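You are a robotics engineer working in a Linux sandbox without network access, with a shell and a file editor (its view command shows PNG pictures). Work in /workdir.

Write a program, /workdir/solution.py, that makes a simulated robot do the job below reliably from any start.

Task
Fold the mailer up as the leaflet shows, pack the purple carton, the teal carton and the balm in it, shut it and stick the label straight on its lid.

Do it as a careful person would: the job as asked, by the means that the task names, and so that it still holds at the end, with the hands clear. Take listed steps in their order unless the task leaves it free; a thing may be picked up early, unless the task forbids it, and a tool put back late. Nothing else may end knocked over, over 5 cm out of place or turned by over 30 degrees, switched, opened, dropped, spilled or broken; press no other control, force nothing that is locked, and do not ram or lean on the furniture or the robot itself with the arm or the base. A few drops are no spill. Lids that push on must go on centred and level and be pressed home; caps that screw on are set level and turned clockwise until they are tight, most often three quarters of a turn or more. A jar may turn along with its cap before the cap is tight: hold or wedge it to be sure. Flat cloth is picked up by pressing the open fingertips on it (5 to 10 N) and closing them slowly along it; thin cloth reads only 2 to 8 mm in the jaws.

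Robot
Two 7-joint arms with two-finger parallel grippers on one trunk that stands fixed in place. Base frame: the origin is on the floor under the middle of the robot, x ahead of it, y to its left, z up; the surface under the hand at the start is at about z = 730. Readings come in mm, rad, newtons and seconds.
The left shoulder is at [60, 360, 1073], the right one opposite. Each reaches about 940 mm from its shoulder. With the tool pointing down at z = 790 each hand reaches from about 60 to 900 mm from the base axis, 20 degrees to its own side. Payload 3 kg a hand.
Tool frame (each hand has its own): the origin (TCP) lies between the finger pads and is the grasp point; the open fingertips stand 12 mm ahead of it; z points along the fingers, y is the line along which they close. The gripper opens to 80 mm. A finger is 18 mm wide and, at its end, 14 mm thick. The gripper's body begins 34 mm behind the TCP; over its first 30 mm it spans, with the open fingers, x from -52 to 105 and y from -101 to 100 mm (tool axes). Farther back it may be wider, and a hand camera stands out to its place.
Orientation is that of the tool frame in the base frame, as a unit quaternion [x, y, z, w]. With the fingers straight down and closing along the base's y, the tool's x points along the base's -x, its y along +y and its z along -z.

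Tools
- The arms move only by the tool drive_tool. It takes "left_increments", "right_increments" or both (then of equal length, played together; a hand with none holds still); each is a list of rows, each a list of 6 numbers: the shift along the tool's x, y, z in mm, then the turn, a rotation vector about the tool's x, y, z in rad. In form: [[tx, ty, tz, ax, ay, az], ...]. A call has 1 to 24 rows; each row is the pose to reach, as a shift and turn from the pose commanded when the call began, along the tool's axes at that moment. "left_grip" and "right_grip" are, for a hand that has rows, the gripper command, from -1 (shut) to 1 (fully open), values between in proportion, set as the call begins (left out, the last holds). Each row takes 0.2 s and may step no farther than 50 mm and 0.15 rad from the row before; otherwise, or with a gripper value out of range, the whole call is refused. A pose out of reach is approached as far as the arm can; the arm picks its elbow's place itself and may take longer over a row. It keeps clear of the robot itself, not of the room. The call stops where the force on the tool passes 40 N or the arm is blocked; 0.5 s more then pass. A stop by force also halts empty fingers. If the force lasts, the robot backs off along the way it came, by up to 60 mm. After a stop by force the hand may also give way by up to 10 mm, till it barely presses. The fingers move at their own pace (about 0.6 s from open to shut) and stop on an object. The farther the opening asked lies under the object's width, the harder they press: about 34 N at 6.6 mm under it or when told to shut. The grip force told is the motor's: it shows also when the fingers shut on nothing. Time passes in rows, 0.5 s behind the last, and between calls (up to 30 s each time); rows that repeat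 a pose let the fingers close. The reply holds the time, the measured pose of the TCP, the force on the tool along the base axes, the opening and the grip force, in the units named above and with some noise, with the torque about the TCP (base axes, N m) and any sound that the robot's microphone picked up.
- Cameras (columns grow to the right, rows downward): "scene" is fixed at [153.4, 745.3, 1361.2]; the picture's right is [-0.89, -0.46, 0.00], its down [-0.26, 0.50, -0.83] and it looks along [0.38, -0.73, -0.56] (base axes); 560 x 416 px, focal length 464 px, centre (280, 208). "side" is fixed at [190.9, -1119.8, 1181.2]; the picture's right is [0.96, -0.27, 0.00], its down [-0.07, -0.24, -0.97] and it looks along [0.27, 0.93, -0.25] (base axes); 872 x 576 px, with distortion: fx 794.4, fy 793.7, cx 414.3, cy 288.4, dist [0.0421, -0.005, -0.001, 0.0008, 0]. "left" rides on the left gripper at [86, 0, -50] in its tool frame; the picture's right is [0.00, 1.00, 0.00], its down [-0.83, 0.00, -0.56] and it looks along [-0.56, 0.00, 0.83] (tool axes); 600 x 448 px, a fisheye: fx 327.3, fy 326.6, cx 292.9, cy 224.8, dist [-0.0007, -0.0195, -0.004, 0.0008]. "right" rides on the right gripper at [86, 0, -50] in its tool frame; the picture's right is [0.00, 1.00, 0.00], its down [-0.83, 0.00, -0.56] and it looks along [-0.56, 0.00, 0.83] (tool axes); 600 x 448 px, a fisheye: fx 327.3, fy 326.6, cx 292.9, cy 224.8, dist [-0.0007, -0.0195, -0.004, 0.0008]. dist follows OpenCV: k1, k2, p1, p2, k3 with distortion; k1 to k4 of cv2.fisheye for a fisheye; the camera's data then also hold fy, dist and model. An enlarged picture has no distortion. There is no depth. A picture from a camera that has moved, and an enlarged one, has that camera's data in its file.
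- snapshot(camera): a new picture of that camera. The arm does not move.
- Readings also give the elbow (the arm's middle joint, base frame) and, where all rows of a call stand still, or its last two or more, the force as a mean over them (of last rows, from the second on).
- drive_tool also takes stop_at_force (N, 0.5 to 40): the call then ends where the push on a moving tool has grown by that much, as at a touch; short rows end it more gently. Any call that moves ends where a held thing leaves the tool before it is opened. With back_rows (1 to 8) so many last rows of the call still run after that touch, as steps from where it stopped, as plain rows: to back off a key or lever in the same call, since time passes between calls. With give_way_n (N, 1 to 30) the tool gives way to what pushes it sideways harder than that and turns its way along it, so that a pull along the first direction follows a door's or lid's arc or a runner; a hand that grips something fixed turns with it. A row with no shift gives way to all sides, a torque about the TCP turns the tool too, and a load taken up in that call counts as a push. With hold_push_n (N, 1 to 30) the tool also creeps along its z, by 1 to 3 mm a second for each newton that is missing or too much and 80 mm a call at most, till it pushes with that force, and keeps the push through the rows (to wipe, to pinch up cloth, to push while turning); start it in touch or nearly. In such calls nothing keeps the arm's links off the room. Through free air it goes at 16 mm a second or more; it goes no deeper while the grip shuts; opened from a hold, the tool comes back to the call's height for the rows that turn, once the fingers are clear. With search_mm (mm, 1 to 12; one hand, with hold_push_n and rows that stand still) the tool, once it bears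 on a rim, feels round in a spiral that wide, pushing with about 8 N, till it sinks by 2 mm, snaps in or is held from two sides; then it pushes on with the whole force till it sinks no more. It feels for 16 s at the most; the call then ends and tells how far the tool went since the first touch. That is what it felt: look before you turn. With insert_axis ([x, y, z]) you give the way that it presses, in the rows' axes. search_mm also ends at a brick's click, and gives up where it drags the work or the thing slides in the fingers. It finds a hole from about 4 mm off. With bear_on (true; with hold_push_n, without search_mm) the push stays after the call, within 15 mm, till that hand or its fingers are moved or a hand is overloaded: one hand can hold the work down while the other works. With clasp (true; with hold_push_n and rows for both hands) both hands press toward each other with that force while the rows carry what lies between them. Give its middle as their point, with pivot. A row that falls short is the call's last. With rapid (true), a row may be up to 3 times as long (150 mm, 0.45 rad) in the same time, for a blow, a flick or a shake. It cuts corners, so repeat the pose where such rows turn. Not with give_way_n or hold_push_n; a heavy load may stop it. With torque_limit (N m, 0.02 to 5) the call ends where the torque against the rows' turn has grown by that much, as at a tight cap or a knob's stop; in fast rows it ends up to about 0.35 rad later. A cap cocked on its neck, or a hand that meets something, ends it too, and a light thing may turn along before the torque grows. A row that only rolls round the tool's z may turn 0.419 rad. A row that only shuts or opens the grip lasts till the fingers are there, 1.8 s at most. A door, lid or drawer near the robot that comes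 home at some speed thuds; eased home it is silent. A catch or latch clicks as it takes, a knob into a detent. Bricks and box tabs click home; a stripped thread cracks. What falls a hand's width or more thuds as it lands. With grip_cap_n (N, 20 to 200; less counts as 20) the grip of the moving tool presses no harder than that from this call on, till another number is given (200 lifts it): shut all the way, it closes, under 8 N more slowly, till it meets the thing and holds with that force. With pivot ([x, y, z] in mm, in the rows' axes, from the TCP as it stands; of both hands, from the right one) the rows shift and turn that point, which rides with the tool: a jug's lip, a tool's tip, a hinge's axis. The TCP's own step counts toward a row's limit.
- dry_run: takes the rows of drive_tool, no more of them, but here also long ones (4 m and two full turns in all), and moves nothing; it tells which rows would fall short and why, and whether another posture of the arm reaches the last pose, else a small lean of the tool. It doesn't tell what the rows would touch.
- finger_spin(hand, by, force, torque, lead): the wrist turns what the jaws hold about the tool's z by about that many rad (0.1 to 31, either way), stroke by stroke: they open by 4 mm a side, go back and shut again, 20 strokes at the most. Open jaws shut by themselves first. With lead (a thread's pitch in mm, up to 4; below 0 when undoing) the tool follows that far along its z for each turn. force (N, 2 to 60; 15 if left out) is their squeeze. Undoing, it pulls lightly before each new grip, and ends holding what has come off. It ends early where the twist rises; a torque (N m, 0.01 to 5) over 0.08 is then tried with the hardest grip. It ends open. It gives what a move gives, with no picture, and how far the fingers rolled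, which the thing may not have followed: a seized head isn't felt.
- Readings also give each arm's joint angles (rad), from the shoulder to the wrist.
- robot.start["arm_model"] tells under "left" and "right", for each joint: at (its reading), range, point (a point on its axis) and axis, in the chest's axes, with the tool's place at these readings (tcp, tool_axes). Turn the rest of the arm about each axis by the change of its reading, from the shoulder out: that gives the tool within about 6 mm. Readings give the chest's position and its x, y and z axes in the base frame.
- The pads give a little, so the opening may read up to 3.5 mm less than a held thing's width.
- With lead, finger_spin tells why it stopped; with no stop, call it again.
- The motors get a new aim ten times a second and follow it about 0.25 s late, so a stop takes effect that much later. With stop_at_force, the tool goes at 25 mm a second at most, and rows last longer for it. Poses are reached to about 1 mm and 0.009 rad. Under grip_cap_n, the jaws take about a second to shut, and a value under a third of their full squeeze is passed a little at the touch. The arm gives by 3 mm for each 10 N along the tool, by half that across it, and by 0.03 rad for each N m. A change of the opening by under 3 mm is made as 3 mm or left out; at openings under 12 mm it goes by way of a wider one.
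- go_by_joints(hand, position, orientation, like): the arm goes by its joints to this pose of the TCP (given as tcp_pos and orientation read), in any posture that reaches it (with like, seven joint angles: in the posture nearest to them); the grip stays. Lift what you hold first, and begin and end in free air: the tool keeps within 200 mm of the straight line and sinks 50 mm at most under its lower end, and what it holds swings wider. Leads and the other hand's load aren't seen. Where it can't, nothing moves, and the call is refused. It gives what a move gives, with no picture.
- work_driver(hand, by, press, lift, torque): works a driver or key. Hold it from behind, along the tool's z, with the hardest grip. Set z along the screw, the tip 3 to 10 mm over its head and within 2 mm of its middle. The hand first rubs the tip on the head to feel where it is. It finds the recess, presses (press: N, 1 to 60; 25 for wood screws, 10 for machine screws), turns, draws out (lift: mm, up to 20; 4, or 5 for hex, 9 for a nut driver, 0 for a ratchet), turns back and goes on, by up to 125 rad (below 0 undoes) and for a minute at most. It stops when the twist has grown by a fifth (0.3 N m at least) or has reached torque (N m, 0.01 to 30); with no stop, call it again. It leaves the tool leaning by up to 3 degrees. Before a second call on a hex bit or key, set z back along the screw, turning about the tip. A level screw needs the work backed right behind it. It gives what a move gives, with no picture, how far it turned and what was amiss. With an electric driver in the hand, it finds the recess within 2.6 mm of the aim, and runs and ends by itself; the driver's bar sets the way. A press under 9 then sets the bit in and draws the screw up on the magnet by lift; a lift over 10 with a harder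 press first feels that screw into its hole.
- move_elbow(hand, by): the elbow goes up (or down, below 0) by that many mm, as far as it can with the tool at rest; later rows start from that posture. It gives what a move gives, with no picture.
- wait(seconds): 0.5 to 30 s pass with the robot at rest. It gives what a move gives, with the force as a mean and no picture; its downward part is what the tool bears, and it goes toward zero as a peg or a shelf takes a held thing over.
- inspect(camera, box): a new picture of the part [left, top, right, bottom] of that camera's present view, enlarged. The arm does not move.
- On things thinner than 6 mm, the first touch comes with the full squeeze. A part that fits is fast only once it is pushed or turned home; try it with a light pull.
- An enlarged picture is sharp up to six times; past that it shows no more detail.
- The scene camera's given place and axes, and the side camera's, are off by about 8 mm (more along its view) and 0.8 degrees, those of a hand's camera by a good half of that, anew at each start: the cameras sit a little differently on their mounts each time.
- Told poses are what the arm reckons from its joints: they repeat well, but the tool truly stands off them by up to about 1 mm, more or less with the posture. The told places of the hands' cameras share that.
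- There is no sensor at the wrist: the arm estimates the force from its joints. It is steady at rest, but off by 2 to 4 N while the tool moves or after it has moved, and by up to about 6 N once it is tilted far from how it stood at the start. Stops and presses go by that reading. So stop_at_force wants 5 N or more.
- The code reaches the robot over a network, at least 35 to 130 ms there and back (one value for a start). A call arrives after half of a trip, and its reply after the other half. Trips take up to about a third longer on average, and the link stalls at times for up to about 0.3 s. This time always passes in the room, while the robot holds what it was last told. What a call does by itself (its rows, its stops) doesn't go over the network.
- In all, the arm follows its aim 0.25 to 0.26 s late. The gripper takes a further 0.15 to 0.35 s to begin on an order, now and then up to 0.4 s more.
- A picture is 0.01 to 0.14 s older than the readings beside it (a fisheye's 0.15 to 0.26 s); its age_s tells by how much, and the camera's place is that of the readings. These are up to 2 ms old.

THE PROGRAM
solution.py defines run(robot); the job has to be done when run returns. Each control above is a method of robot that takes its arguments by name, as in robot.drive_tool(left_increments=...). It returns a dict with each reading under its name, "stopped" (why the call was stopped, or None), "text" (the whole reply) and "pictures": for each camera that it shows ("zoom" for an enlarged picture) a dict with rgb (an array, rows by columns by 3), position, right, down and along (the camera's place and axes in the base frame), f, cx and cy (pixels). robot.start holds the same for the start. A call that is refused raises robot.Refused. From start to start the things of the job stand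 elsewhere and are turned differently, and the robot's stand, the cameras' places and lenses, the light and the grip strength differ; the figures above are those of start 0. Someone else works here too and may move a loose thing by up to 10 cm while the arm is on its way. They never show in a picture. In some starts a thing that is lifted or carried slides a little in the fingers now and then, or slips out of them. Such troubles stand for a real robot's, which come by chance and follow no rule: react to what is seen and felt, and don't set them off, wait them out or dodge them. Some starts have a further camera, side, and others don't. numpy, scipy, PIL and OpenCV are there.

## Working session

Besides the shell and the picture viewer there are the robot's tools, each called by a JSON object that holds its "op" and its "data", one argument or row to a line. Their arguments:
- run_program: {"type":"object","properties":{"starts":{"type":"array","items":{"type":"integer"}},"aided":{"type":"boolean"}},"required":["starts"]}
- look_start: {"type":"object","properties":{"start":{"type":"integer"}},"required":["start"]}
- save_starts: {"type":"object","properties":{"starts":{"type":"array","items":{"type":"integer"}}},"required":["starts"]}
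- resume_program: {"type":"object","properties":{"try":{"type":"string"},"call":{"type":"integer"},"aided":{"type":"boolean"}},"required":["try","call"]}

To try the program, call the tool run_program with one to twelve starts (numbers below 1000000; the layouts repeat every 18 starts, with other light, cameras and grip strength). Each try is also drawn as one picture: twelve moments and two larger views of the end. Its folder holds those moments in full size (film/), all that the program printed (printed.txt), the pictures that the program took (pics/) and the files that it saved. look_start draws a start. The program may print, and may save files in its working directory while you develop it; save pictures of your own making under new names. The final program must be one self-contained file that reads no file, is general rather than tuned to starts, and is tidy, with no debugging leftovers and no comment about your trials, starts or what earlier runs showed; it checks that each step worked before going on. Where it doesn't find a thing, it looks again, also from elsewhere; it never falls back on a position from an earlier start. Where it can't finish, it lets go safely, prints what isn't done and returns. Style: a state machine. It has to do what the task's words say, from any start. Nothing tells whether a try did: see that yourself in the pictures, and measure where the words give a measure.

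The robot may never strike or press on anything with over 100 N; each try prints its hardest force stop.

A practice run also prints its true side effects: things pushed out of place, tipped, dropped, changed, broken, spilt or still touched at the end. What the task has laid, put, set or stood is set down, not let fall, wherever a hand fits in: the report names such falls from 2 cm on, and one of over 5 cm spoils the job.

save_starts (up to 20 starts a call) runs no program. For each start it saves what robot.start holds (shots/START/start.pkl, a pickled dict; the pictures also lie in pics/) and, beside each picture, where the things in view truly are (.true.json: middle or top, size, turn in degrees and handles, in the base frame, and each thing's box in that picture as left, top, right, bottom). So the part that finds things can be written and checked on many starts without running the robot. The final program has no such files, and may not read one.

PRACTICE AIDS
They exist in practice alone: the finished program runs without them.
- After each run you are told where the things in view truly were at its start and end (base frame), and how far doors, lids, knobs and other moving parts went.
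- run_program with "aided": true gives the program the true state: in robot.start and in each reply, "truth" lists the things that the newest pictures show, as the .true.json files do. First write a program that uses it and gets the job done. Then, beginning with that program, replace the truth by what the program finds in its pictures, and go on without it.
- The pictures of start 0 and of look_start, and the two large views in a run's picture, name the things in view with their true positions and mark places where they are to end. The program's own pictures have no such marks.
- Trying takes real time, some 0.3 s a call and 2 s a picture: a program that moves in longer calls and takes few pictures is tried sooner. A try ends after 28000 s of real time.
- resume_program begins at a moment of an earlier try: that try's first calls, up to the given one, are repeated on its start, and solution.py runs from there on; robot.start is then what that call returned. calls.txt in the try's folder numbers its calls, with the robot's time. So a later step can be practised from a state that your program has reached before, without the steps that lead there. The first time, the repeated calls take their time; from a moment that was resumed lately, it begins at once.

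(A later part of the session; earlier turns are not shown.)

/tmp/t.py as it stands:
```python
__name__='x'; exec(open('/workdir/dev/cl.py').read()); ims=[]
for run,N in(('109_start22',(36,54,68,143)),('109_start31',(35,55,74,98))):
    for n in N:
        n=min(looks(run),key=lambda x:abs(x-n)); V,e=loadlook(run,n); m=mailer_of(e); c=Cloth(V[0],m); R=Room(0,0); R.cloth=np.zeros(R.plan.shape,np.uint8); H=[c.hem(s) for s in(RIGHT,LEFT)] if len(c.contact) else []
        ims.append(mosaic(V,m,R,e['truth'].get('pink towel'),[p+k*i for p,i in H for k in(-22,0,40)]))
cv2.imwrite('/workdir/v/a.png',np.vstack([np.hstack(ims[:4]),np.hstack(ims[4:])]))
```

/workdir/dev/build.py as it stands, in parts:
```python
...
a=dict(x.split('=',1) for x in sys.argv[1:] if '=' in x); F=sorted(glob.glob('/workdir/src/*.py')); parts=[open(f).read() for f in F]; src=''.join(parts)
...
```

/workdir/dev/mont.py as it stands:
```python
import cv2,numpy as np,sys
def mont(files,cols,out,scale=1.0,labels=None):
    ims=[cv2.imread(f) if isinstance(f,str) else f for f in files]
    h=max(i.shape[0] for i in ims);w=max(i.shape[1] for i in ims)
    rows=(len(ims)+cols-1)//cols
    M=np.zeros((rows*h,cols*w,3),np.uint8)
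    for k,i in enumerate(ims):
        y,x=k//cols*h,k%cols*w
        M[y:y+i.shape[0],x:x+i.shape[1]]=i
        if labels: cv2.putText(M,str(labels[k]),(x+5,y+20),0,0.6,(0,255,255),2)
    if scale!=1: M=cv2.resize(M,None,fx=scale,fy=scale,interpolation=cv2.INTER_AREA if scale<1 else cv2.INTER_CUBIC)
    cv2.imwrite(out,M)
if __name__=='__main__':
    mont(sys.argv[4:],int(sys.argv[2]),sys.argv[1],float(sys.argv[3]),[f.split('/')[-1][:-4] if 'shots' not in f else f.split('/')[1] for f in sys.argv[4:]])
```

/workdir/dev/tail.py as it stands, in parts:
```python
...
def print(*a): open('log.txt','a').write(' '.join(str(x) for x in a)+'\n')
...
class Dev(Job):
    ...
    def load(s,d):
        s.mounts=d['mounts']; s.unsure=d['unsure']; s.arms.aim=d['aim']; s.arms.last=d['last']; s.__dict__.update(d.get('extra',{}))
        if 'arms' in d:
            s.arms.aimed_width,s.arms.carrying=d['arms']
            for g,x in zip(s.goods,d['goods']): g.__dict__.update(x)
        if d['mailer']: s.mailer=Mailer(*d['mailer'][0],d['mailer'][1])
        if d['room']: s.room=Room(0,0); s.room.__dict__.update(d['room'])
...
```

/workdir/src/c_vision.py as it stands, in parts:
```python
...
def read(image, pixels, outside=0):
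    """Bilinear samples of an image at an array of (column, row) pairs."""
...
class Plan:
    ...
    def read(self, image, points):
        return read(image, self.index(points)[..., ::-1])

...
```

```bash
cd /workdir && cat dev/shots.py; python dev/shots.py 120_start167:493,505 c2 k1
```

```text
"shots.py run:call,call ... : montage of pictures by call number"
exec(open('/workdir/dev/t.py').read())
ims=[];L=[];cols=3;k=1
for spec in sys.argv[1:]:
    if spec[0]=='c': cols=int(spec[1:]); continue
    if spec[0]=='k': k=float(spec[1:]); continue
    run,ns=spec.split(':'); P=picmap(run)
    for n in ns.split(','):
        if int(n) not in P: continue
        im=cv2.imread(P[int(n)])
        if 'side' in P[int(n)]: im=im[20:468,130:730]
        ims.append(im); L.append(f'{run[4:]} {n}')
mont(ims,cols,'v/a.png',k,L)
```

View /workdir/v/a.png

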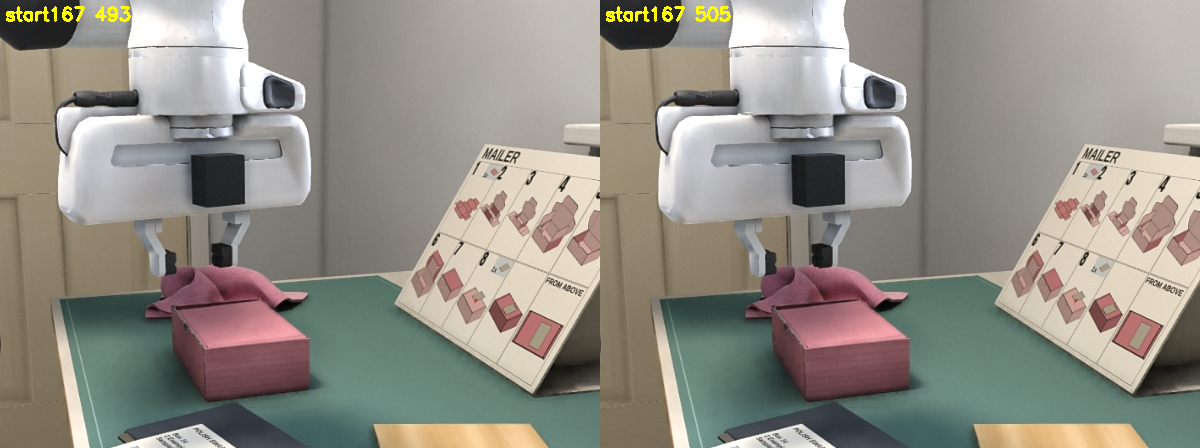

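```bash
cd /workdir && sed -n 1,75p src/c_vision.py; sed -n '/^def fit_rectangle/,$p' src/c_vision.py; sed -n '/def survey/,/def see_cloth/p' src/g_job.py; cat dev/t.py
```

```text
# ------------------------------------------------------------------------------------- seeing

BOARD, MAT = 0.165, -0.135  # their chroma, (R - G) / (R + G), in white light
PINK, GREEN = 0.065, -0.05  # the limits that tell them from the rest
TRAY = 6.0  # thickness of the tray that the goods stand on
LABEL, LABEL_HEIGHT = (90.0, 60.0), 75.0
FEEDER = rectangle(-50, 100, -62, 62)  # in the label's frame, whose x runs from the free end inward
CAMERA_AND_WRIST = [(-52, 105, -22, 22, -85, -42), (-50, 50, -50, 50, -290, -100)]


def hand_boxes(width):
    """Boxes (x0, x1, y0, y1, z0, z1) in the tool frame that make up a hand."""
    boxes = [(-21, 21, -98, 98, -46, -34), (-31, 31, -102, 102, -100, -46)]
    for s in (1, -1):
        for half, thick, z0, z1 in ((9, FINGER, -5.5, 12), (10.5, 18, -14, -5.5), (10.5, 25, -34, -14)):
            boxes.append((-half, half, *sorted((s * width / 2, s * (width / 2 + thick))), z0, z1))
    return boxes


def box_edges(box, n=6):
    corners = np.array([(x, y, z) for x in box[:2] for y in box[2:4] for z in box[4:]], float)
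    return np.vstack([np.linspace(corners[i], corners[i | bit], n)
                      for i in range(8) for bit in (1, 2, 4) if not i & bit])


def read(image, pixels, outside=0):
    """Bilinear samples of an image at an array of (column, row) pairs."""
    flat = pixels.reshape(-1, 2).astype(np.float32)
    rows = max(1, -(-len(flat) // 4096))
    grid = np.resize(flat, (rows, -(-len(flat) // rows) or 1, 2))
    values = cv2.remap(image, grid, None, cv2.INTER_LINEAR, borderValue=outside)
    return values.reshape(-1, *image.shape[2:])[:len(flat)].reshape(pixels.shape[:-1] + image.shape[2:])


def chroma_of(rgb):
    return (rgb[..., 0] - rgb[..., 1]) / (rgb[..., 0] + rgb[..., 1] + 20)


def red_gain(rgb):
    """The factor on red that takes the colour cast out of a picture of the blank on the mat."""
    chroma, casts = chroma_of(rgb[::3, ::3]), np.arange(-0.12, 0.12, 0.004)
    board, mat = (np.exp(-((chroma.reshape(-1, 1) - casts - usual) / 0.02) ** 2).sum(0) for usual in (BOARD, MAT))
    return math.exp(-2.2 * casts[(board * mat).argmax()])


class View:
    """One picture of a hand's fisheye camera.

    `mounts` holds each camera's offset on its hand and `gains` its white balance, which its first picture sets.
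    """

    def __init__(self, picture, side, hands, mounts, gains):
        self.side, self.mounts = side, mounts
        self.told = frame(picture["position"], np.column_stack([picture[k] for k in ("right", "down", "along")]))
        self.scale = np.array([picture["f"], picture.get("fy", picture["f"])])
        self.centre, self.lens = np.array([picture["cx"], picture["cy"]]), np.array(picture["dist"], float)
        self.rgb = cv2.GaussianBlur(np.asarray(picture["rgb"], np.float32), (0, 0), 0.6)
        if side not in gains:
            gains[side] = red_gain(self.rgb)
        self.rgb[..., 0] *= np.interp(self.rgb[..., 0], [240, 254], [gains[side], max(gains[side], 1.04)])
        self.redness, self.chroma = self.rgb[..., 0] - self.rgb[..., 1], chroma_of(self.rgb)
        self.clear = self.unhidden(hands)
        mat = self.rgb[(self.chroma < GREEN) & (self.clear > 0)]
        self.tone = np.log((self.rgb + 5) / (np.median(mat if len(mat) > 500 else self.rgb[self.clear > 0], 0) + 5))

    @property
    def camera(self):
        offset = self.mounts[self.side]
        return self.told @ frame(offset[:3], cv2.Rodrigues(np.radians(offset[3:]))[0])

    def project(self, points):
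        local = moved(inv(self.camera), points)
        radius = np.hypot(local[..., 0], local[..., 1]) + 1e-9
        angle = np.minimum(np.arctan2(radius, local[..., 2]), 1.45)
def fit_rectangle(views, guess, size, z, reach=6, turns=np.arange(-6, 6.5, 1.0)):
    """Fits a level rectangle, or a block with that top, to colour edges.

    Gives (x, y, yaw) and the mean step of colour at the edges.
    """
    place, cell = np.array(guess, float), 0.5
    shifts = np.arange(-reach, reach + cell, cell)
    best = (-np.inf, place)
    for yaw in place[2] + turns:
        pose, total, shift = on_table(*place[:2], yaw, z), 0.0, np.zeros(3)
        for axis in (0, 1):
            steps = []
            for sign, view in product((1, -1), views):
                faces_camera = sign * (inv(pose) @ view.camera)[axis, 3] > size[axis] / 2 + 15
                for depth in (0, *size[2:] * bool(faces_camera)):
                    points = np.full((2, len(shifts), 24, 3), -float(depth))
                    points[..., axis] = (sign * size[axis] / 2 + shifts + [[-1.2], [1.2]])[..., None]
                    points[..., 1 - axis] = np.linspace(-0.45, 0.45, 24) * size[1 - axis]
                    pixels = view.project(moved(pose, points))
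                    if view.sees(pixels).mean() > 0.9:
                        before, after = read(view.tone, pixels)
                        quarters = (before - after).reshape(len(shifts), 4, -1, 3).mean(2)
                        steps.append(np.log(np.clip(np.linalg.norm(quarters, axis=2).min(1) + 0.04, 0, 1.2)))
            scores = np.mean(steps or [-np.inf], 0) - 0.3 * (shifts / 14) ** 2
            shift[axis] = shifts[scores.argmax()]
            total += scores.max() / 2
        if total > best[0]:
            best = (total, np.array([*moved(pose, shift)[:2], yaw]))
    return best[1], math.exp(best[0])


class Good:
    """One of the things to pack: its size, its place across the box and its colour's likeness."""

    def __init__(self, name, size, berth, likeness):
        self.name, self.size, self.berth, self.likeness = name, size, berth, likeness
        self.place, self.top, self.lifted = None, None, False

    def hue(self, view):
        red, green, blue = np.moveaxis(view.tone, 2, 0)
        return np.clip(self.likeness(red - green, blue - green), 0, 1)

    def outline(self, margin=0):
        u, v = np.array(self.size[:2]) / 2 + margin
        return rectangle(-u, u, -v, v)

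    def find(self, view, plan, mailer):
        """Looks for a block of its colour and size beside the mailer; tells whether there is one."""
        top, pattern = TABLE + TRAY + self.size[2], [[self.outline()], [self.outline(12)]]
        colour = plan.from_above([view], top, self.hue)
        colour *= 1 - plan.paint([moved(mailer.pose, at_height(rectangle(-70, 70, -100, 100), 0))])

        def sample(image, points):
            return read(image, view.project(moved(on_table(*self.place, top), at_height(points, 0))))

        for _ in range(3):
            _, self.place = plan.best_place(colour, pattern, np.subtract, range(-90, 90, 6))
            colour[np.linalg.norm(plan.points - self.place[:2], axis=2) < 40] = 0
            on_mat = np.mean(sample(view.chroma, along_outline(self.outline(6), 5)[0]) < GREEN) > 0.85
            self.top = top - TRAY * on_mat
            self.shows(view, 14)
            if self.shows(view, 4) and sample(self.hue(view), inside_outline(self.outline(), 3)).mean() > 0.3:
                return True
        return False

    def shows(self, view, reach):
        """Whether its edges show within reach of its place, which they correct."""
        self.place, contrast = fit_rectangle([view], self.place, self.size, self.top, reach)
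        return contrast > 0.25

    def share_in(self, view, mailer):
        """How much of its top shows within the box."""
        spots = moved(mailer.pose, at_height(inside_outline(rectangle(-55, 55, -85, 85), 2), CARD + self.size[2]))
        return read(self.hue(view), view.project(spots)).sum() * 4 / np.prod(self.size[:2])


def make_goods():
    """The goods in packing order. Colours are logs of red / green and blue / green, against the mat's."""
    return [
        Good("purple carton", (74, 27, 27), -43, lambda r, b: np.minimum(r - 0.15, 1.5 * b - 0.5 * r - 0.05) / 0.25),
        Good("teal carton", (74, 27, 27), 0, lambda r, b: np.minimum.reduce(
            [(0.2 - r) / 0.12, (b - 0.02) / 0.04, (0.3 - b) / 0.1])),
        Good("balm", (70, 26, 22), 43, lambda r, b: np.minimum((r - 0.1) / 0.15, (-b - 0.5 * r - 0.02) / 0.35)),
    ]


def find_label(views, plan):
    """(x, y, yaw) of the white label on its dark feeder, or None."""
    z = TABLE + LABEL_HEIGHT
    light = plan.from_above(views, z, lambda view: np.clip(view.tone[..., 1] - 0.1, -0.6, 0.7))
    parts = [[rectangle(-42, 42, -27, 27)], [rectangle(-5, 45, 34, 54)], [rectangle(-5, 45, -54, -34)],
             [rectangle(49, 90, -50, 50)]]
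    for _ in range(4):
        _, rough = plan.best_place(light, parts, lambda paper, *dark: paper - np.maximum.reduce(dark),
                                   range(-180, 180, 6))
        place, contrast = fit_rectangle(views, rough, LABEL, z, 9, np.arange(-10, 10.5))
        if contrast > 0.22:
            return fit_rectangle(views, place, LABEL, z, 3, np.arange(-2, 2.1, 0.25))[0]
        light[np.linalg.norm(plan.points - rough[:2], axis=2) < 50] = 0
    return None


def find_table_edge(views):
    """x of the table's front edge: the fall from light to dark just before the mat begins."""
    plan = Plan(160, 700, -100, 450, 2)
    green, _ = plan.tally(views, TABLE, lambda view: (view.chroma < GREEN) & (view.tone.mean(2) > -0.7))
    solid = cv2.erode((green > 1.5).astype(np.uint8), np.ones((9, 9), np.uint8), borderValue=0)
    columns = np.flatnonzero(solid.any(0))
    if len(columns) < 30:
        return None
    mat = np.percentile(plan.points[solid.argmax(0)[columns], 0, 0], 20) - 8
    points = np.array([(mat - 16, y, TABLE) for y in range(-100, 450, 10)])
    edges = []
    for view in views:
        if view.camera[0, 3] > mat:
            pixels, normals = view.image_normals(points, np.array([-1, 0, 0]), np.array([0, 1, 0]))
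            offset, fall = steepest_fall(view.rgb.mean(2), pixels, normals, 10)
            found = (fall > 8) & view.sees(pixels) & (np.abs(read(view.chroma, pixels)) < 0.12)
            edges += list((points[:, 0] + offset / view.gradient(points, normals)[:, 0])[found])
    return float(np.median(edges)) if len(edges) > 8 else None

    def survey(self):
        """Finds the blank, the table's edge and the label, and calibrates the hand cameras."""
        arms, views = self.arms, []
        for x, y, yaw, lean, z in ((400, 185, 0, 14, 360), (520, 200, 80, 0, 290)):
            arms.both(lambda s: frame([x, 90 + s * y, TABLE + z], downward(-yaw * s, lean)), 80)
            views += self.pictures()
        for s in HAND:
            self.mounts[s][:] = 0
        self.mailer = Fit(views, find_blank(views), calibrate=True).mailer
        x, y = moved(self.mailer.pose, [40, 0, 0])[:2]
        for dx, dy, yaw, z in ((-50, 150, 50, 180), (70, 210, 0, 290)):
            arms.both(lambda s: frame([max(440, x + dx), min(y, 220) + s * dy, TABLE + z], downward(-yaw * s)))
            views += self.pictures()
        fit = Fit(views, self.mailer, calibrate=True, reaches=(10, 7, 5, 3, 3, 2, 2))
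        self.require(fit.share > 0.6, "the blank is not found")
        edge = find_table_edge(views)
        self.require(edge, "the table's edge is not found")
        label = find_label(views, Plan(edge, 900, -500, 700, 4))
        self.require(label is not None, "the label is not found")
        self.mailer, self.room = fit.mailer, Room(edge, label)
        self.room.update(views, self.mailer)
        if self.room.cloth_near(self.mailer):
            self.heap = self.room.plan.points[self.room.cloth > 0].mean(0)
            cloth = self.see_cloth()
            if len(cloth.contact):
                self.heap, self.clearing = cloth.middle, self.room.way_out(self.mailer, cloth.contact)
                return ("free_blank", 0)
        return ("slide_to_edge",)

    def see_cloth(self):
import glob,pickle,sys,time
sys.path.insert(0,'/workdir/dev')
for _f in sorted(glob.glob('/workdir/src/*.py')): exec(compile(open(_f).read(),_f,'exec'))
from mont import mont
np.set_printoptions(suppress=True,linewidth=200,precision=1)
def survey(s,which=range(8)):
    D=pickle.load(open(f'/workdir/data/s{s}.pkl','rb')); mounts={1:np.zeros(6),-1:np.zeros(6)}
    V=[]; gains={}
    for i in which:
        d=D[i]; side=1 if d['hand']=='left' else -1; o=D[i^1]
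        V.append(View(d['pic'],side,{side:(d['pose'],80),-side:(o['pose'],80)},mounts,gains))
    tr={}
    for d in D: tr.update(d['truth'])
    return V,tr
def draw(view,mailer=None,k=1):
    im=np.clip(view.rgb[:,:,::-1],0,255).astype(np.uint8).copy()
    im[view.clear<.5]//=2
    im[(view.clear<.5),0]+=40
    im=cv2.resize(im,None,fx=k,fy=k,interpolation=cv2.INTER_CUBIC)
    if mailer:
        names,points,normals,offset,found=rim_matches(view,mailer,2)
        for p,f in zip(view.project(points),found):
            cv2.circle(im,tuple(int(x) for x in (p+.5)*k),1,(0,255,0) if f else (255,0,0),-1)
    return im
import json,os
from PIL import Image
def rdir(run): return f'/workdir/keep/{run}' if os.path.isdir(f'/workdir/keep/{run}') else f'/workdir/runs/{run}'
def picfiles(run):
    return sorted(glob.glob(f'{rdir(run)}/pics/*.png'),key=lambda f:int(os.path.basename(f).split('_')[0]))
def looks(run): return sorted(int(f.split('_')[-1][:-4]) for f in glob.glob(f'{rdir(run)}/look_*.pkl'))
def picmap(run):
    calls=[int(l.split()[0]) for l in open(f'{rdir(run)}/calls.txt') if 'snapshot' in l or 'inspect' in l]
    F=[f for f in picfiles(run) if not os.path.basename(f).startswith('000')]
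    off=int(os.environ.get('OFF',0)); return dict(zip([c-off for c in calls[::-1]],F[::-1]))
GAINS={}
def loadlook(run,n,mounts=None):
    if run not in GAINS: GAINS[run]={}; loadlook(run,looks(run)[0])
    d=pickle.load(open(f'{rdir(run)}/look_{n}.pkl','rb')); V=[]; P=picmap(run)
    for i,s in enumerate(d['sides']):
        f=P[n-len(d['sides'])+1+i]; j=json.load(open(f[:-3]+'json')); j['rgb']=np.array(Image.open(f).convert('RGB'))
        V.append(View(j,s,d['hands'],mounts or d['mounts'],GAINS[run])); V[-1].file=f
    return V,d
def mailer_of(d): return Mailer(*d['mailer'][0],d['mailer'][1])

def startviews(s):
    D=pickle.load(open(f'/workdir/shots/{s}/start.pkl','rb')); mounts={1:np.zeros(6),-1:np.zeros(6)}; gains={}
    hands={k:(frame(D[h+'_tcp_pos'],Rotation.from_quat(D[h+'_orientation']).as_matrix()),80) for k,h in HAND.items()}; tr={}
    for f in glob.glob(f'/workdir/shots/{s}/pics/*.true.json'):
        j=json.load(open(f)); tr.update({t['name']:t for t in (j if isinstance(j,list) else j['things'])})
    return [View(D['pictures'][h],k,hands,mounts,gains) for k,h in HAND.items()],tr,gains

def topdown(view,pose,u0,u1,v0,v1,k=2,z=3,outline=True):
    "picture of the plane z in a frame: right = -v, up = +u"
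    U,Vv=np.meshgrid(np.arange(u1,u0,-1/k),np.arange(v1,v0,-1/k),indexing='ij')
    px=view.project(moved(pose,np.dstack([U,Vv,np.full(U.shape,z)])))
    im=np.clip(read(view.rgb,px)*(0.4+0.6*read(view.clear,px))[...,None],0,255).astype(np.uint8)[:,:,::-1].copy()
    if outline:
        for p in PANELS.values():
            cv2.polylines(im,[np.array([((v1-v)*k,(u1-u)*k) for u,v in p.outline]).astype(np.int32)],True,(255,255,0),1)
    return im
```

```bash
cd /workdir && ls runs/120_start167/pics/*.png | sort -t/ -k4 -n | tail -22; ls runs/120_start167/pics/*.png | wc -l; sed -n '484,500p' runs/120_start167/calls.txt | cut -c1-200; ls runs/120_start167/*.pkl | xargs -n1 basename | sort -t_ -k2 -n | tail -20 | tr '\n' ' '; cat dev/harness.py | head -120
```

```text
runs/120_start167/pics/537_left.png
runs/120_start167/pics/538_right.png
runs/120_start167/pics/543_left.png
runs/120_start167/pics/544_scene.png
runs/120_start167/pics/545_side.png
runs/120_start167/pics/549_left.png
runs/120_start167/pics/550_right.png
runs/120_start167/pics/555_left.png
runs/120_start167/pics/556_scene.png
runs/120_start167/pics/557_side.png
runs/120_start167/pics/562_left.png
runs/120_start167/pics/563_right.png
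runs/120_start167/pics/568_left.png
runs/120_start167/pics/569_scene.png
runs/120_start167/pics/570_side.png
runs/120_start167/pics/574_left.png
runs/120_start167/pics/575_right.png
runs/120_start167/pics/580_left.png
runs/120_start167/pics/581_scene.png
runs/120_start167/pics/582_side.png
runs/120_start167/pics/589_scene.png
runs/120_start167/pics/590_side.png
133
484 786.9 s wait
485 786.9 s snapshot
486 787.0 s snapshot
487 790.8 s drive_tool
488 794.7 s go_by_joints
489 799.3 s drive_tool
490 800.3 s wait
491 800.4 s snapshot
492 801.7 s snapshot
493 801.7 s snapshot
494 807.1 s drive_tool
495 810.9 s go_by_joints
496 811.9 s wait
497 812.0 s snapshot
498 812.0 s snapshot
499 816.3 s drive_tool
500 820.1 s go_by_joints
look_426.pkl state_426.pkl look_432.pkl look_436.pkl look_455.pkl state_455.pkl look_459.pkl look_486.pkl state_486.pkl look_491.pkl look_498.pkl state_498.pkl look_503.pkl look_511.pkl state_511.pkl look_516.pkl look_523.pkl state_523.pkl look_528.pkl state_534.pkl cat: dev/harness.py: No such file or directory
```

```bash
cd /workdir && ls dev; cat dev/build.py; python - <<'E'
exec(open('/workdir/dev/t.py').read())
r='runs/120_start167/pics/'
mont([cv2.imread(r+f) for f in ('543_left.png','555_left.png','544_scene.png')],3,'v/a.png',1,['543','555','scene'])
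d=pickle.load(open('runs/120_start167/look_491.pkl','rb')); print({k:v for k,v in d.items() if k not in('hands',)})
E
```

```text
arm.py
base.py
build.py
cam.py
cl.py
clear.py
ed.py
fake.py
feas.py
goods.py
gtest.py
hk.py
l.sh
last.sh
last_exp.py
log.sh
ltest.py
m.sh
mid.py
mk.sh
mont.py
mtest.py
off.py
places.py
post.py
seq.py
shots.py
sim.py
steps.py
stopsearch.py
t.py
tail.py
tops.py
x.sh
zooms.py
"build.py final | [stop=state] [resume=TRY:N] [state=...] [extra=file]"
import sys,glob
a=dict(x.split('=',1) for x in sys.argv[1:] if '=' in x); F=sorted(glob.glob('/workdir/src/*.py')); parts=[open(f).read() for f in F]; src=''.join(parts)
if 'final' not in sys.argv:
    j0=sum(p.count('\n') for p in parts[:-1]); tup=lambda k:eval('('+a[k]+',)') if k in a else None
    res='/workdir/runs/%s/state_%s.pkl'%tuple(a['resume'].split(':')) if 'resume' in a else None
    src+=f"\nJOB0,JOB1={j0},{src.count(chr(10))}\nSTOP={tup('stop')!r}\nSTATE={tup('state')!r}\nRESUME={res!r}\n"+open('/workdir/dev/tail.py').read()
    if 'extra' in a: src+=open(a['extra']).read()
open('/workdir/solution.py','w').write(src); compile(src,'s','exec')
{'sides': [1], 'mounts': {1: array([ 0.2,  0.9,  0.1,  0.3, -0.1, -0.1]), -1: array([ 5.1,  4.3,  2.6, -0.3, -0.2,  0.1])}, 'unsure': [], 'mailer': (array([457.4, 112.3,   0.4]), {'front': np.float64(89.62272881375505), 'back': np.float64(89.25838502254713), 'lid': np.float64(86.03165734149793), 'tuck': np.float64(90.23703146761437), ('ear', 1, -1): np.float64(84.81972334350364), ('ear', 1, 1): np.float64(83.47788713764386), ('wing', 1): np.float64(89.96614049940649), ('outer', 1): np.float64(88.96065621741073), ('top', 1): np.float64(84.85533156015534), ('inner', 1): np.float64(95.0), ('ear', -1, -1): np.float64(85.02277345532853), ('ear', -1, 1): np.float64(85.92599360876582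), ('wing', -1): np.float64(91.25453136750069), ('outer', -1): np.float64(90.88764285151102), ('top', -1): np.float64(85.85508580663411), ('inner', -1): np.float64(95.0)}), 'truth': {'mailer': {'name': 'mailer', 'centre': [458.0, 113.0, 731.0], 'size': [196.0, 123.0, 3.0], 'yaw': -89.0, 'tilt': 0, 'foot_top_z': [730.0, 733.0]}, 'purple carton': {'name': 'purple carton', 'centre': [461.0, 62.0, 746.0], 'size': [74.0, 27.0, 27.0], 'yaw': -2.0, 'tilt': 0, 'foot_top_z': [733.0, 760.0]}, 'mailer inside': {'name': 'mailer inside', 'top': [462.0, 113.0, 733.0], 'size': [152.0, 96.0], 'yaw': -89.0}, 'teal carton': {'name': 'teal carton', 'centre': [460.0, 113.0, 746.0], 'size': [74.0, 27.0, 27.0], 'yaw': 0.0, 'tilt': 0, 'foot_top_z': [733.0, 760.0]}, 'balm': {'name': 'balm', 'centre': [460.0, 159.0, 744.0], 'size': [70.0, 26.0, 22.0], 'yaw': 0.0, 'tilt': 0, 'foot_top_z': [733.0, 755.0]}, 'label': {'name': 'label', 'centre': [307.0, -256.0, 805.0], 'size': [60.0, 90.0, 0.0], 'yaw': -74.0, 'tilt': 0, 'foot_top_z': [804.0, 806.0]}, 'label feeder': {'name': 'label feeder', 'centre': [344.0, -245.0, 767.0], 'size': [120.0, 118.0, 75.0], 'yaw': -74.0, 'tilt': 0, 'foot_top_z': [730.0, 805.0]}, 'mailer right front ear': {'name': 'mailer right front ear', 'centre': [424.0, 18.0, 762.0], 'handles': [[446.0, 18.0, 758.0]], 'moves': 'turns', 'axis': [-0.01, 0.0, 1.0], 'pivot': [397.0, 18.0, 764.0], 'now': 89.5, 'shut_open': [90.0, 0.0]}, 'mailer right inner wall': {'name': 'mailer right inner wall', 'centre': [458.0, 22.0, 765.0], 'handles': [[458.0, 22.0, 741.0]], 'moves': 'turns', 'axis': [-1.0, -0.01, 0.0], 'pivot': [458.0, 21.0, 796.0], 'now': 98.6, 'shut_open': [90.0, 0.0]}, 'mailer right wall top': {'name': 'mailer right wall top', 'centre': [458.0, 18.0, 795.0], 'moves': 'turns', 'axis':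 [-1.0, -0.01, 0.0], 'pivot': [458.0, 14.0, 795.0], 'now': 80.7, 'shut_open': [90.0, 0.0]}, 'mailer right outer wall': {'name': 'mailer right outer wall', 'centre': [458.0, 15.0, 763.0], 'moves': 'turns', 'axis': [-1.0, -0.01, 0.0], 'pivot': [458.0, 15.0, 731.0], 'now': 89.6, 'shut_open': [90.0, 0.0]}, 'mailer right back ear': {'name': 'mailer right back ear', 'centre': [492.0, 18.0, 761.0], 'handles': [[470.0, 18.0, 757.0]], 'moves': 'turns', 'axis': [0.02, 0.0, -1.0], 'pivot': [519.0, 19.0, 764.0], 'now': 89.6, 'shut_open': [90.0, 0.0]}, 'mailer right lid wing': {'name': 'mailer right lid wing', 'centre': [459.0, 28.0, 769.0], 'handles': [[447.0, 29.0, 746.0]], 'moves': 'turns', 'axis': [1.0, 0.01, 0.04], 'pivot': [461.0, 26.0, 792.0], 'now': 94.4, 'shut_open': [90.0, 0.0]}, 'swatch stick': {'name': 'swatch stick', 'centre': [558.0, -852.0, 748.0], 'size': [136.0, 17.0, 5.0], 'yaw': -90.0, 'tilt': 0, 'foot_top_z': [745.0, 750.0]}}}
```

View /workdir/v/a.png

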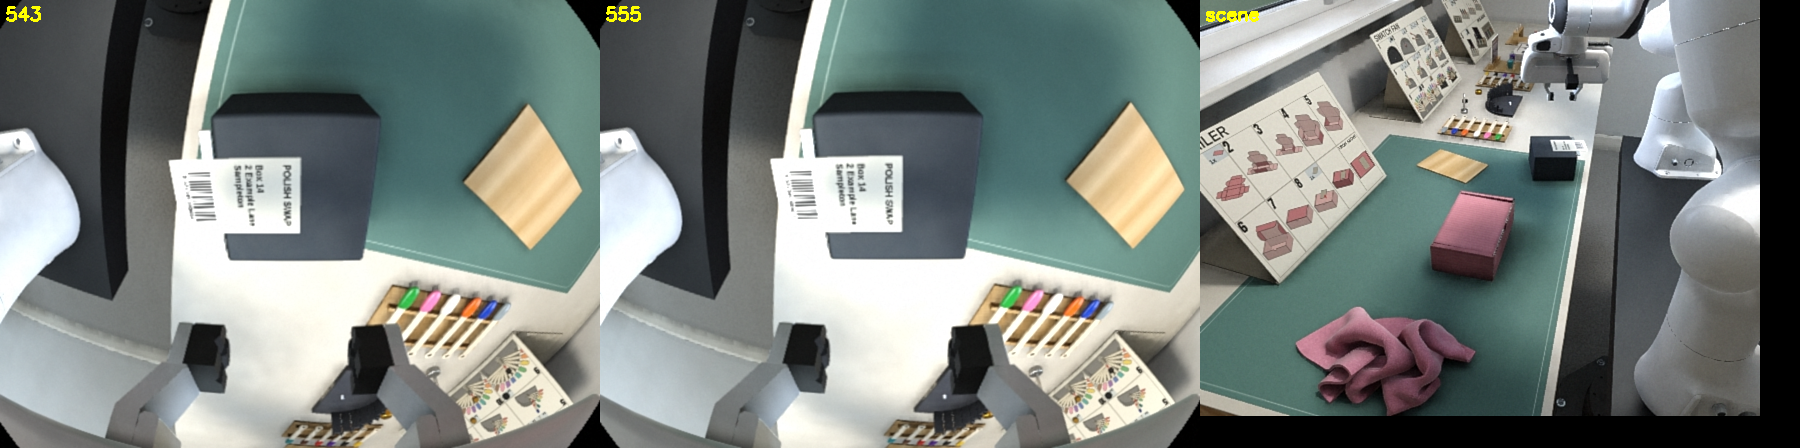

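```bash
cd /workdir && cat dev/tail.py | head -120; cat dev/ltest.py; grep -n "fit_rectangle" src/*.py; sed -n '/def lay_label/,$p' src/g_job.py
```

```text
# ================= practice harness
import pickle,time,inspect,traceback
np.set_printoptions(suppress=True,linewidth=220,formatter={'float_kind':lambda x:'%.1f'%x})
_T0=time.time()
def print(*a): open('log.txt','a').write(' '.join(str(x) for x in a)+'\n')
def detail(*a): open('moves.txt','a').write(' '.join(str(x) for x in a)+'\n')
TN={'front':'front wall','back':'back wall','lid':'lid','tuck':'tuck flap'}; SH={'front':'F','back':'B','lid':'L','tuck':'T'}
for _s in HAND:
    for _e in WALL: TN['ear',_s,_e]=f'{HAND[_s]} {WALL[_e]} ear'; SH['ear',_s,_e]=HAND[_s][0]+WALL[_e][0]+'e'
    for _k,_n in(('wing','lid wing'),('outer','outer wall'),('top','wall top'),('inner','inner wall')): TN[_k,_s]=f'{HAND[_s]} {_n}'; SH[_k,_s]=HAND[_s][0]+_k[0]
KNOWN=['t','chest position','chest axes']+[h+x for h in HAND.values() for x in ('_tcp_pos','_orientation','_ft_force','_wrist_torque','_gripper_width','_gripper_force','_joint angles','_elbow'," joints allow a turn about the tool's z of")]
class Spy:
    def __init__(s,r,n): s.r=r; s.start=r.start; s.Refused=r.Refused; s.n=n; s.tr={}; s.when={}; s.t=r.start['t']; s.job=None; s.pics=[]
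    def __getattr__(s,k):
        def f(**a):
            r=getattr(s.r,k)(**a); s.n+=1; s.t=r.get('t',s.t)
            if k in('snapshot','inspect'):
                for t in r.get('truth',[]): s.tr[t['name']]=t; s.when[t['name']]=s.n
            elif k=='dry_run': detail(s.n,'%.0f'%s.t,'dry',r['text'][:120])
            elif s.job:
                fr=[x for x in inspect.stack(0) if x.lineno>JOB0 and x.lineno<JOB1 and x.function not in('hover','<lambda>','pinch','step','run')]
                I=inv(s.job.mailer.pose) if s.job.mailer else np.eye(4); o=''
                for h in HAND:
                    if HAND[h]+'_increments' in a or a.get('hand')==HAND[h]:
                        P=frame(r[HAND[h]+'_tcp_pos'],Rotation.from_quat(r[HAND[h]+'_orientation']).as_matrix())
                        o+=f" {HAND[h][0].upper()}{np.round(moved(I@P,TIP)).astype(int)} F{np.round(I[:3,:3]@r[HAND[h]+'_ft_force']).astype(int)} w{r[HAND[h]+'_gripper_width']:.1f}"; q=r[HAND[h]+'_joint angles']
                        if max(abs(q[0]),abs(q[2]))>1.9 or k=='go_by_joints': o+=f' q{[round(x,2) for x in q]}'
                txt=[l[:160] for l in r['text'].split('\n') if l.split(':')[0] not in KNOWN and 'stops so far' not in l and 'ruth' not in l and 'mean force' not in l and l.strip()]
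                detail(s.n,'%.0f'%s.t,fr[0].function if fr else '',fr[0].lineno-JOB0 if fr else 0,re.sub(r'\s+',' ',o).replace('[ ','['),*txt)
                if txt and k!='wait' and(r['stopped'] or 'heard' in r['text'] or 'reach' in r['text'] or 'leant' in r['text']): print('   !',s.n,fr[0].function if fr else '',fr[0].lineno-JOB0 if fr else 0,*txt)
            return r
        return f
class Dev(Job):
    KEEP=('mounts','unsure')
    def save(s,state):
        d=dict(state=state,n=s.robot.n,mounts=s.mounts,unsure=s.unsure,aim=s.arms.aim,arms=(s.arms.aimed_width,s.arms.carrying),goods=[{k:v for k,v in g.__dict__.items() if k!='likeness'} for g in s.goods],mailer=s.mailer and (s.mailer.place,s.mailer.angles),room=s.room and {k:v for k,v in s.room.__dict__.items() if k!='plan'},last={k:v for k,v in s.arms.last.items() if k not in('pictures','truth')},
               extra={k:v for k,v in s.__dict__.items() if k not in('robot','arms','mounts','unsure','mailer','room','goods','views','in_hand')})
        pickle.dump(d,open(f'state_{s.robot.n}.pkl','wb'))
    def load(s,d):
        s.mounts=d['mounts']; s.unsure=d['unsure']; s.arms.aim=d['aim']; s.arms.last=d['last']; s.__dict__.update(d.get('extra',{}))
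        if 'arms' in d:
            s.arms.aimed_width,s.arms.carrying=d['arms']
            for g,x in zip(s.goods,d['goods']): g.__dict__.update(x)
        if d['mailer']: s.mailer=Mailer(*d['mailer'][0],d['mailer'][1])
        if d['room']: s.room=Room(0,0); s.room.__dict__.update(d['room'])
    def shot(s):
        for c in('scene','side'):
            try: s.robot.snapshot(camera=c)
            except s.robot.Refused: pass
    def step(s,state):
        if STOP and state[:len(STOP)]==STOP: return None
        s.save(state); print(f'[{s.robot.n} {s.robot.t:.0f}s/{time.time()-_T0:.0f}]',*state)
        try: return Job.step(s,state)
        except Trouble: s.shot(); print('   shot',s.robot.n); raise
    def pictures(s,sides=(LEFT,RIGHT)):
        V=Job.pictures(s,sides); n=s.robot.n
        pickle.dump(dict(sides=sides,hands={k:(s.arms.pose(k),s.arms.width(k)) for k in HAND},mounts=s.mounts,unsure=s.unsure,mailer=s.mailer and (s.mailer.place,s.mailer.angles),truth={k:v for k,v in s.robot.tr.items() if s.robot.when[k]>n-len(sides)}),open(f'look_{n}.pkl','wb'))
        return V
    def report(s,tag,fit):
        tr=s.robot.tr; m=fit.mailer; o=f'   {tag} {s.robot.n} {m.place} s{fit.share:.2f} d{fit.doubt:.1f}'
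        if 'mailer' in tr:
            t=tr['mailer']; e=m.place-[*t['centre'][:2],t['yaw']+90]; e[2]=wrap(e[2]); o+=f' err{e}'+(f" TILT{t['tilt']}" if t.get('tilt') else '')
        for k,a in m.angles.items():
            n='mailer '+TN[k]; t=tr[n]['now'] if n in tr and s.robot.when[n]>s.robot.n-2 else None
            if (abs(a)>3 or abs(t or 0)>3) and (k in s.fresh or t is not None and abs(a-t)>7): o+=f' {SH[k]}={a:.0f}'+(f'/{t:.0f}' if t is not None else '')
        print(re.sub(r'(?<=\S) +',' ',o).replace('[ ','['))
    def locate(s,views):
        s.fresh={k for c in s.unsure for k in c[0]}; fit=Job.locate(s,views); s.report('see',fit); return fit
    def survey(s):
        r=Job.survey(s); tr=s.robot.tr
        print('   edge %.1f'%s.room.edge,'label',s.room.label,'blank',s.mailer.place,tr.get('mailer',{}).get('centre'),tr.get('mailer',{}).get('yaw',0)+90,s.mounts[1],s.mounts[-1]); return r
    def packed(s,g):
        r=Job.packed(s,g); t=s.robot.tr.get(g.name)
        print('   packed',g.name,r,t and (moved(inv(s.mailer.pose),t['centre']),t['yaw'],t['tilt'])); return r
    def grasp(s,g):
        t=s.robot.tr.get(g.name)
        if t: detail('   grasp',g.name,g.top,g.place-[*t['centre'][:2],t['yaw']],t['centre'])
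        return Job.grasp(g)
    def stuck_label(s):
        p=Job.stuck_label(s); print('   stuck',moved(inv(s.mailer.pose),[*p[:2],0])[:2],'%.1f'%wrap(p[2]-s.mailer.place[2])); return p
    def tt(s,tag,*names,cam='scene'):
        s.robot.snapshot(camera=cam); tr=s.robot.tr; t=tr['mailer']
        print('  ',tag,s.robot.n,moved(inv(s.mailer.pose),t['centre']),'yaw',t['yaw']+90,'tilt',t['tilt'],*[f"{SH[k]}={tr.get('mailer '+TN[k],{}).get('now')}" for k in names],*[(s.mailer.pose[:3,:3].T@s.arms.force(h)).astype(int) for h in HAND],s.arms.last['left_gripper_force'])
def run(robot):
    d=pickle.load(open(RESUME,'rb')) if RESUME else None
    spy=Spy(robot,d['n'] if d else 0); job=Dev(spy); spy.job=job
    try:
        if d: job.load(d)
        job.run(STATE or (d['state'] if d else ('survey',)))
    except Exception: print(traceback.format_exc())
    job.save(None); job.shot(); t=spy.tr.get('label')
    if t and job.mailer and t['centre'][2]<802: print('   label',moved(inv(job.mailer.pose),t['centre']),'turn',wrap(t['yaw']+90-job.mailer.place[2]),t.get('tilt'),t.get('foot_top_z'))
    tw=[[v['centre'] for v in t if 'towel' in v['name']] for t in(robot.start.get('truth',[]),spy.tr.values())]; print('   towel',*tw)
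    print(f'END [{spy.n} {spy.t:.0f}s/{time.time()-_T0:.0f}]')
def _lc(s):
    c=Job.see_cloth(s); print('   cloth',s.robot.n,len(c.contact),c.middle,s.robot.tr.get('pink towel',{}).get('centre')); return c
Dev.see_cloth=_lc
_fr=fit_rectangle
def fit_rectangle(*a,**k):
    r=_fr(*a,**k); detail('   rect',r[0],'%.2f'%r[1]); return r
_si=Good.share_in
def _share(s,*a): r=_si(s,*a); detail('   share',s.name,'%.2f'%r); return r
Good.share_in=_share
exec(open('/workdir/dev/t.py').read())
_fr=fit_rectangle; C=[]
def fit_rectangle(*a,**k):
    r=_fr(*a,**k); C.append(round(r[1],2)); return r
def lab(tag,V,tr,plan):
    C.clear(); p=find_label(V,plan); t=tr.get('label')
    return f"label {None if p is None else np.array([*p[:2]-t['centre'][:2],wrap(p[2]-t['yaw']-90)])} {C}"
def surv(tag,V,tr):
    for s in HAND: V[0].mounts[s][:]=0
    m=Fit(V[:4],find_blank(V[:4]),calibrate=True).mailer; fit=Fit(V,m,calibrate=True,reaches=(10,7,5,3,3,2,2)); t=tr['mailer']
    e=find_table_edge(V); print(tag,'blank',fit.mailer.place-[*t['centre'][:2],t['yaw']+90],'%.2f'%fit.share,'edge',e and round(e),lab(tag,V,tr,Plan(e or 300,900,-500,700,4)))
if '-d' in sys.argv:
  for f in sorted(glob.glob('/workdir/data/s*.pkl')):
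    s=int(f.split('/s')[-1][:-4]); surv(s,*survey(s))
for run in sorted(os.listdir('/workdir/keep')):
    L=looks(run); V=[]; tr={}; mo={1:np.zeros(6),-1:np.zeros(6)}
    for n in L[:4]: v,d=loadlook(run,n,mo); V+=v; tr.update(d['truth'])
    surv(run,V,tr)
    for n in L[4:]:
        d=pickle.load(open(f'{rdir(run)}/look_{n}.pkl','rb')); t=d['truth'].get('label')
        if list(d['sides'])==[1]:
            V,d=loadlook(run,n); x,y=t['centre'][:2]; print('   ',n,lab(run,V,d['truth'],Plan(x-200,x+200,y-200,y+200,3)))
        elif t and t['centre'][2]<800 and len(d['sides'])==2:
            V,d=loadlook(run,n); m=mailer_of(d)
            p,c=fit_rectangle(V,[*moved(m.pose,[0,-19,0])[:2],m.place[2]],LABEL,TABLE+LID_TOP,20,np.arange(-20,20.5)); print('    stuck',n,np.array([*p[:2]-t['centre'][:2],wrap(p[2]-t['yaw']-90)]),'%.2f'%c)
src/c_vision.py:339:def fit_rectangle(views, guess, size, z, reach=6, turns=np.arange(-6, 6.5, 1.0)):
src/c_vision.py:406:        self.place, contrast = fit_rectangle([view], self.place, self.size, self.top, reach)
src/c_vision.py:434:        place, contrast = fit_rectangle(views, rough, LABEL, z, 9, np.arange(-10, 10.5))
src/c_vision.py:436:            return fit_rectangle(views, place, LABEL, z, 3, np.arange(-2, 2.1, 0.25))[0]
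src/g_job.py:769:        _, contrast = fit_rectangle(self.pictures([RIGHT]), self.room.label, LABEL, label[2, 3])
src/g_job.py:803:        place, contrast = fit_rectangle(self.views, guess, LABEL, TABLE + LID_TOP, 20, np.arange(-20, 20.5))
    def lay_label(self):
        """Lays the label on the lid from its far end on, pins it and draws the fingers out from under it."""
        arms, box, (u, v) = self.arms, self.mailer.pose, LABEL_BERTH
        if LEFT not in arms.carrying:
            return ("press_label",)

        def laying(back, height):
            return box @ label_pinch([u + 45 - back, v + 1, LID_TOP - 0.5 + height + 6.5 * sin(self.slant)], self.slant)

        pin, away = box @ touching(downward(180, 38, -15), [u + 23, v, LID_TOP]), box @ BESIDE_LID
        beside = [frame(box[:3, :3] @ shift) @ pin for shift in ((60, -120, 90), (20, -20, 30))]
        arms.go(LEFT, arms.over(LEFT, laying(49, 120)))
        arms.go(RIGHT, arms.over(RIGHT, away))
        self.confirm()
        arms.go(LEFT, laying(49, 70))
        arms.go(LEFT, [laying(*p) for p in ((49, 58), (53, 53), (61, 44), (67, 33), (71, 22), (73, 12))], step=5)
        arms.go(RIGHT, beside + [up(pin, 8)], 0)
        arms.go(RIGHT, up(pin, -4), step=3)
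        arms.carrying.clear()
        arms.go(LEFT, [laying(73, 12), laying(70, 15), laying(67.5, 17.5)], 16)
        arms.go(LEFT, laying(100, 17.5), step=3)
        arms.go(LEFT, [laying(115, 50), laying(100, 150)], step=20)
        arms.go(RIGHT, [up(pin, 12)] + beside[::-1] + [away])
        self.observe()
        return ("press_label",)

    def stuck_label(self):
        """Where the label lies on the lid, in the mailer's frame."""
        guess = [*moved(self.mailer.pose, [*LABEL_BERTH, 0])[:2], self.mailer.place[2]]
        place, contrast = fit_rectangle(self.views, guess, LABEL, TABLE + LID_TOP, 20, np.arange(-20, 20.5))
        self.require(contrast > 0.11, "the label is not on the lid")
        return place

    def press_label(self):
        """Presses the label down all along its length."""
        arms, label = self.arms, on_table(*self.stuck_label())
        spots = [label @ put(downward(180), TIP, [along, 0, LID_TOP - 0.5]) for along in (36, 18, 0, -18, -37)]
        arms.go(RIGHT, arms.over(RIGHT, up(spots[0], 40)), 18)
        for spot in spots:
            arms.go(RIGHT, [up(spot, 20), up(spot, 8)], step=20)
            arms.go(RIGHT, [up(spot, -4)] * 2, step=4)
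            arms.go(RIGHT, up(spot, 20))
        return ("check",)

    def check(self):
        """A last look at the lid and the label."""
        self.observe()
        if self.opening() >= AJAR:
            return ("press_lid", "check")
        self.require(abs(wrap(self.stuck_label()[2] - self.mailer.place[2])) < 5, "the label is askew")
        return None


def run(robot):
    Job(robot).run(("survey",))
```

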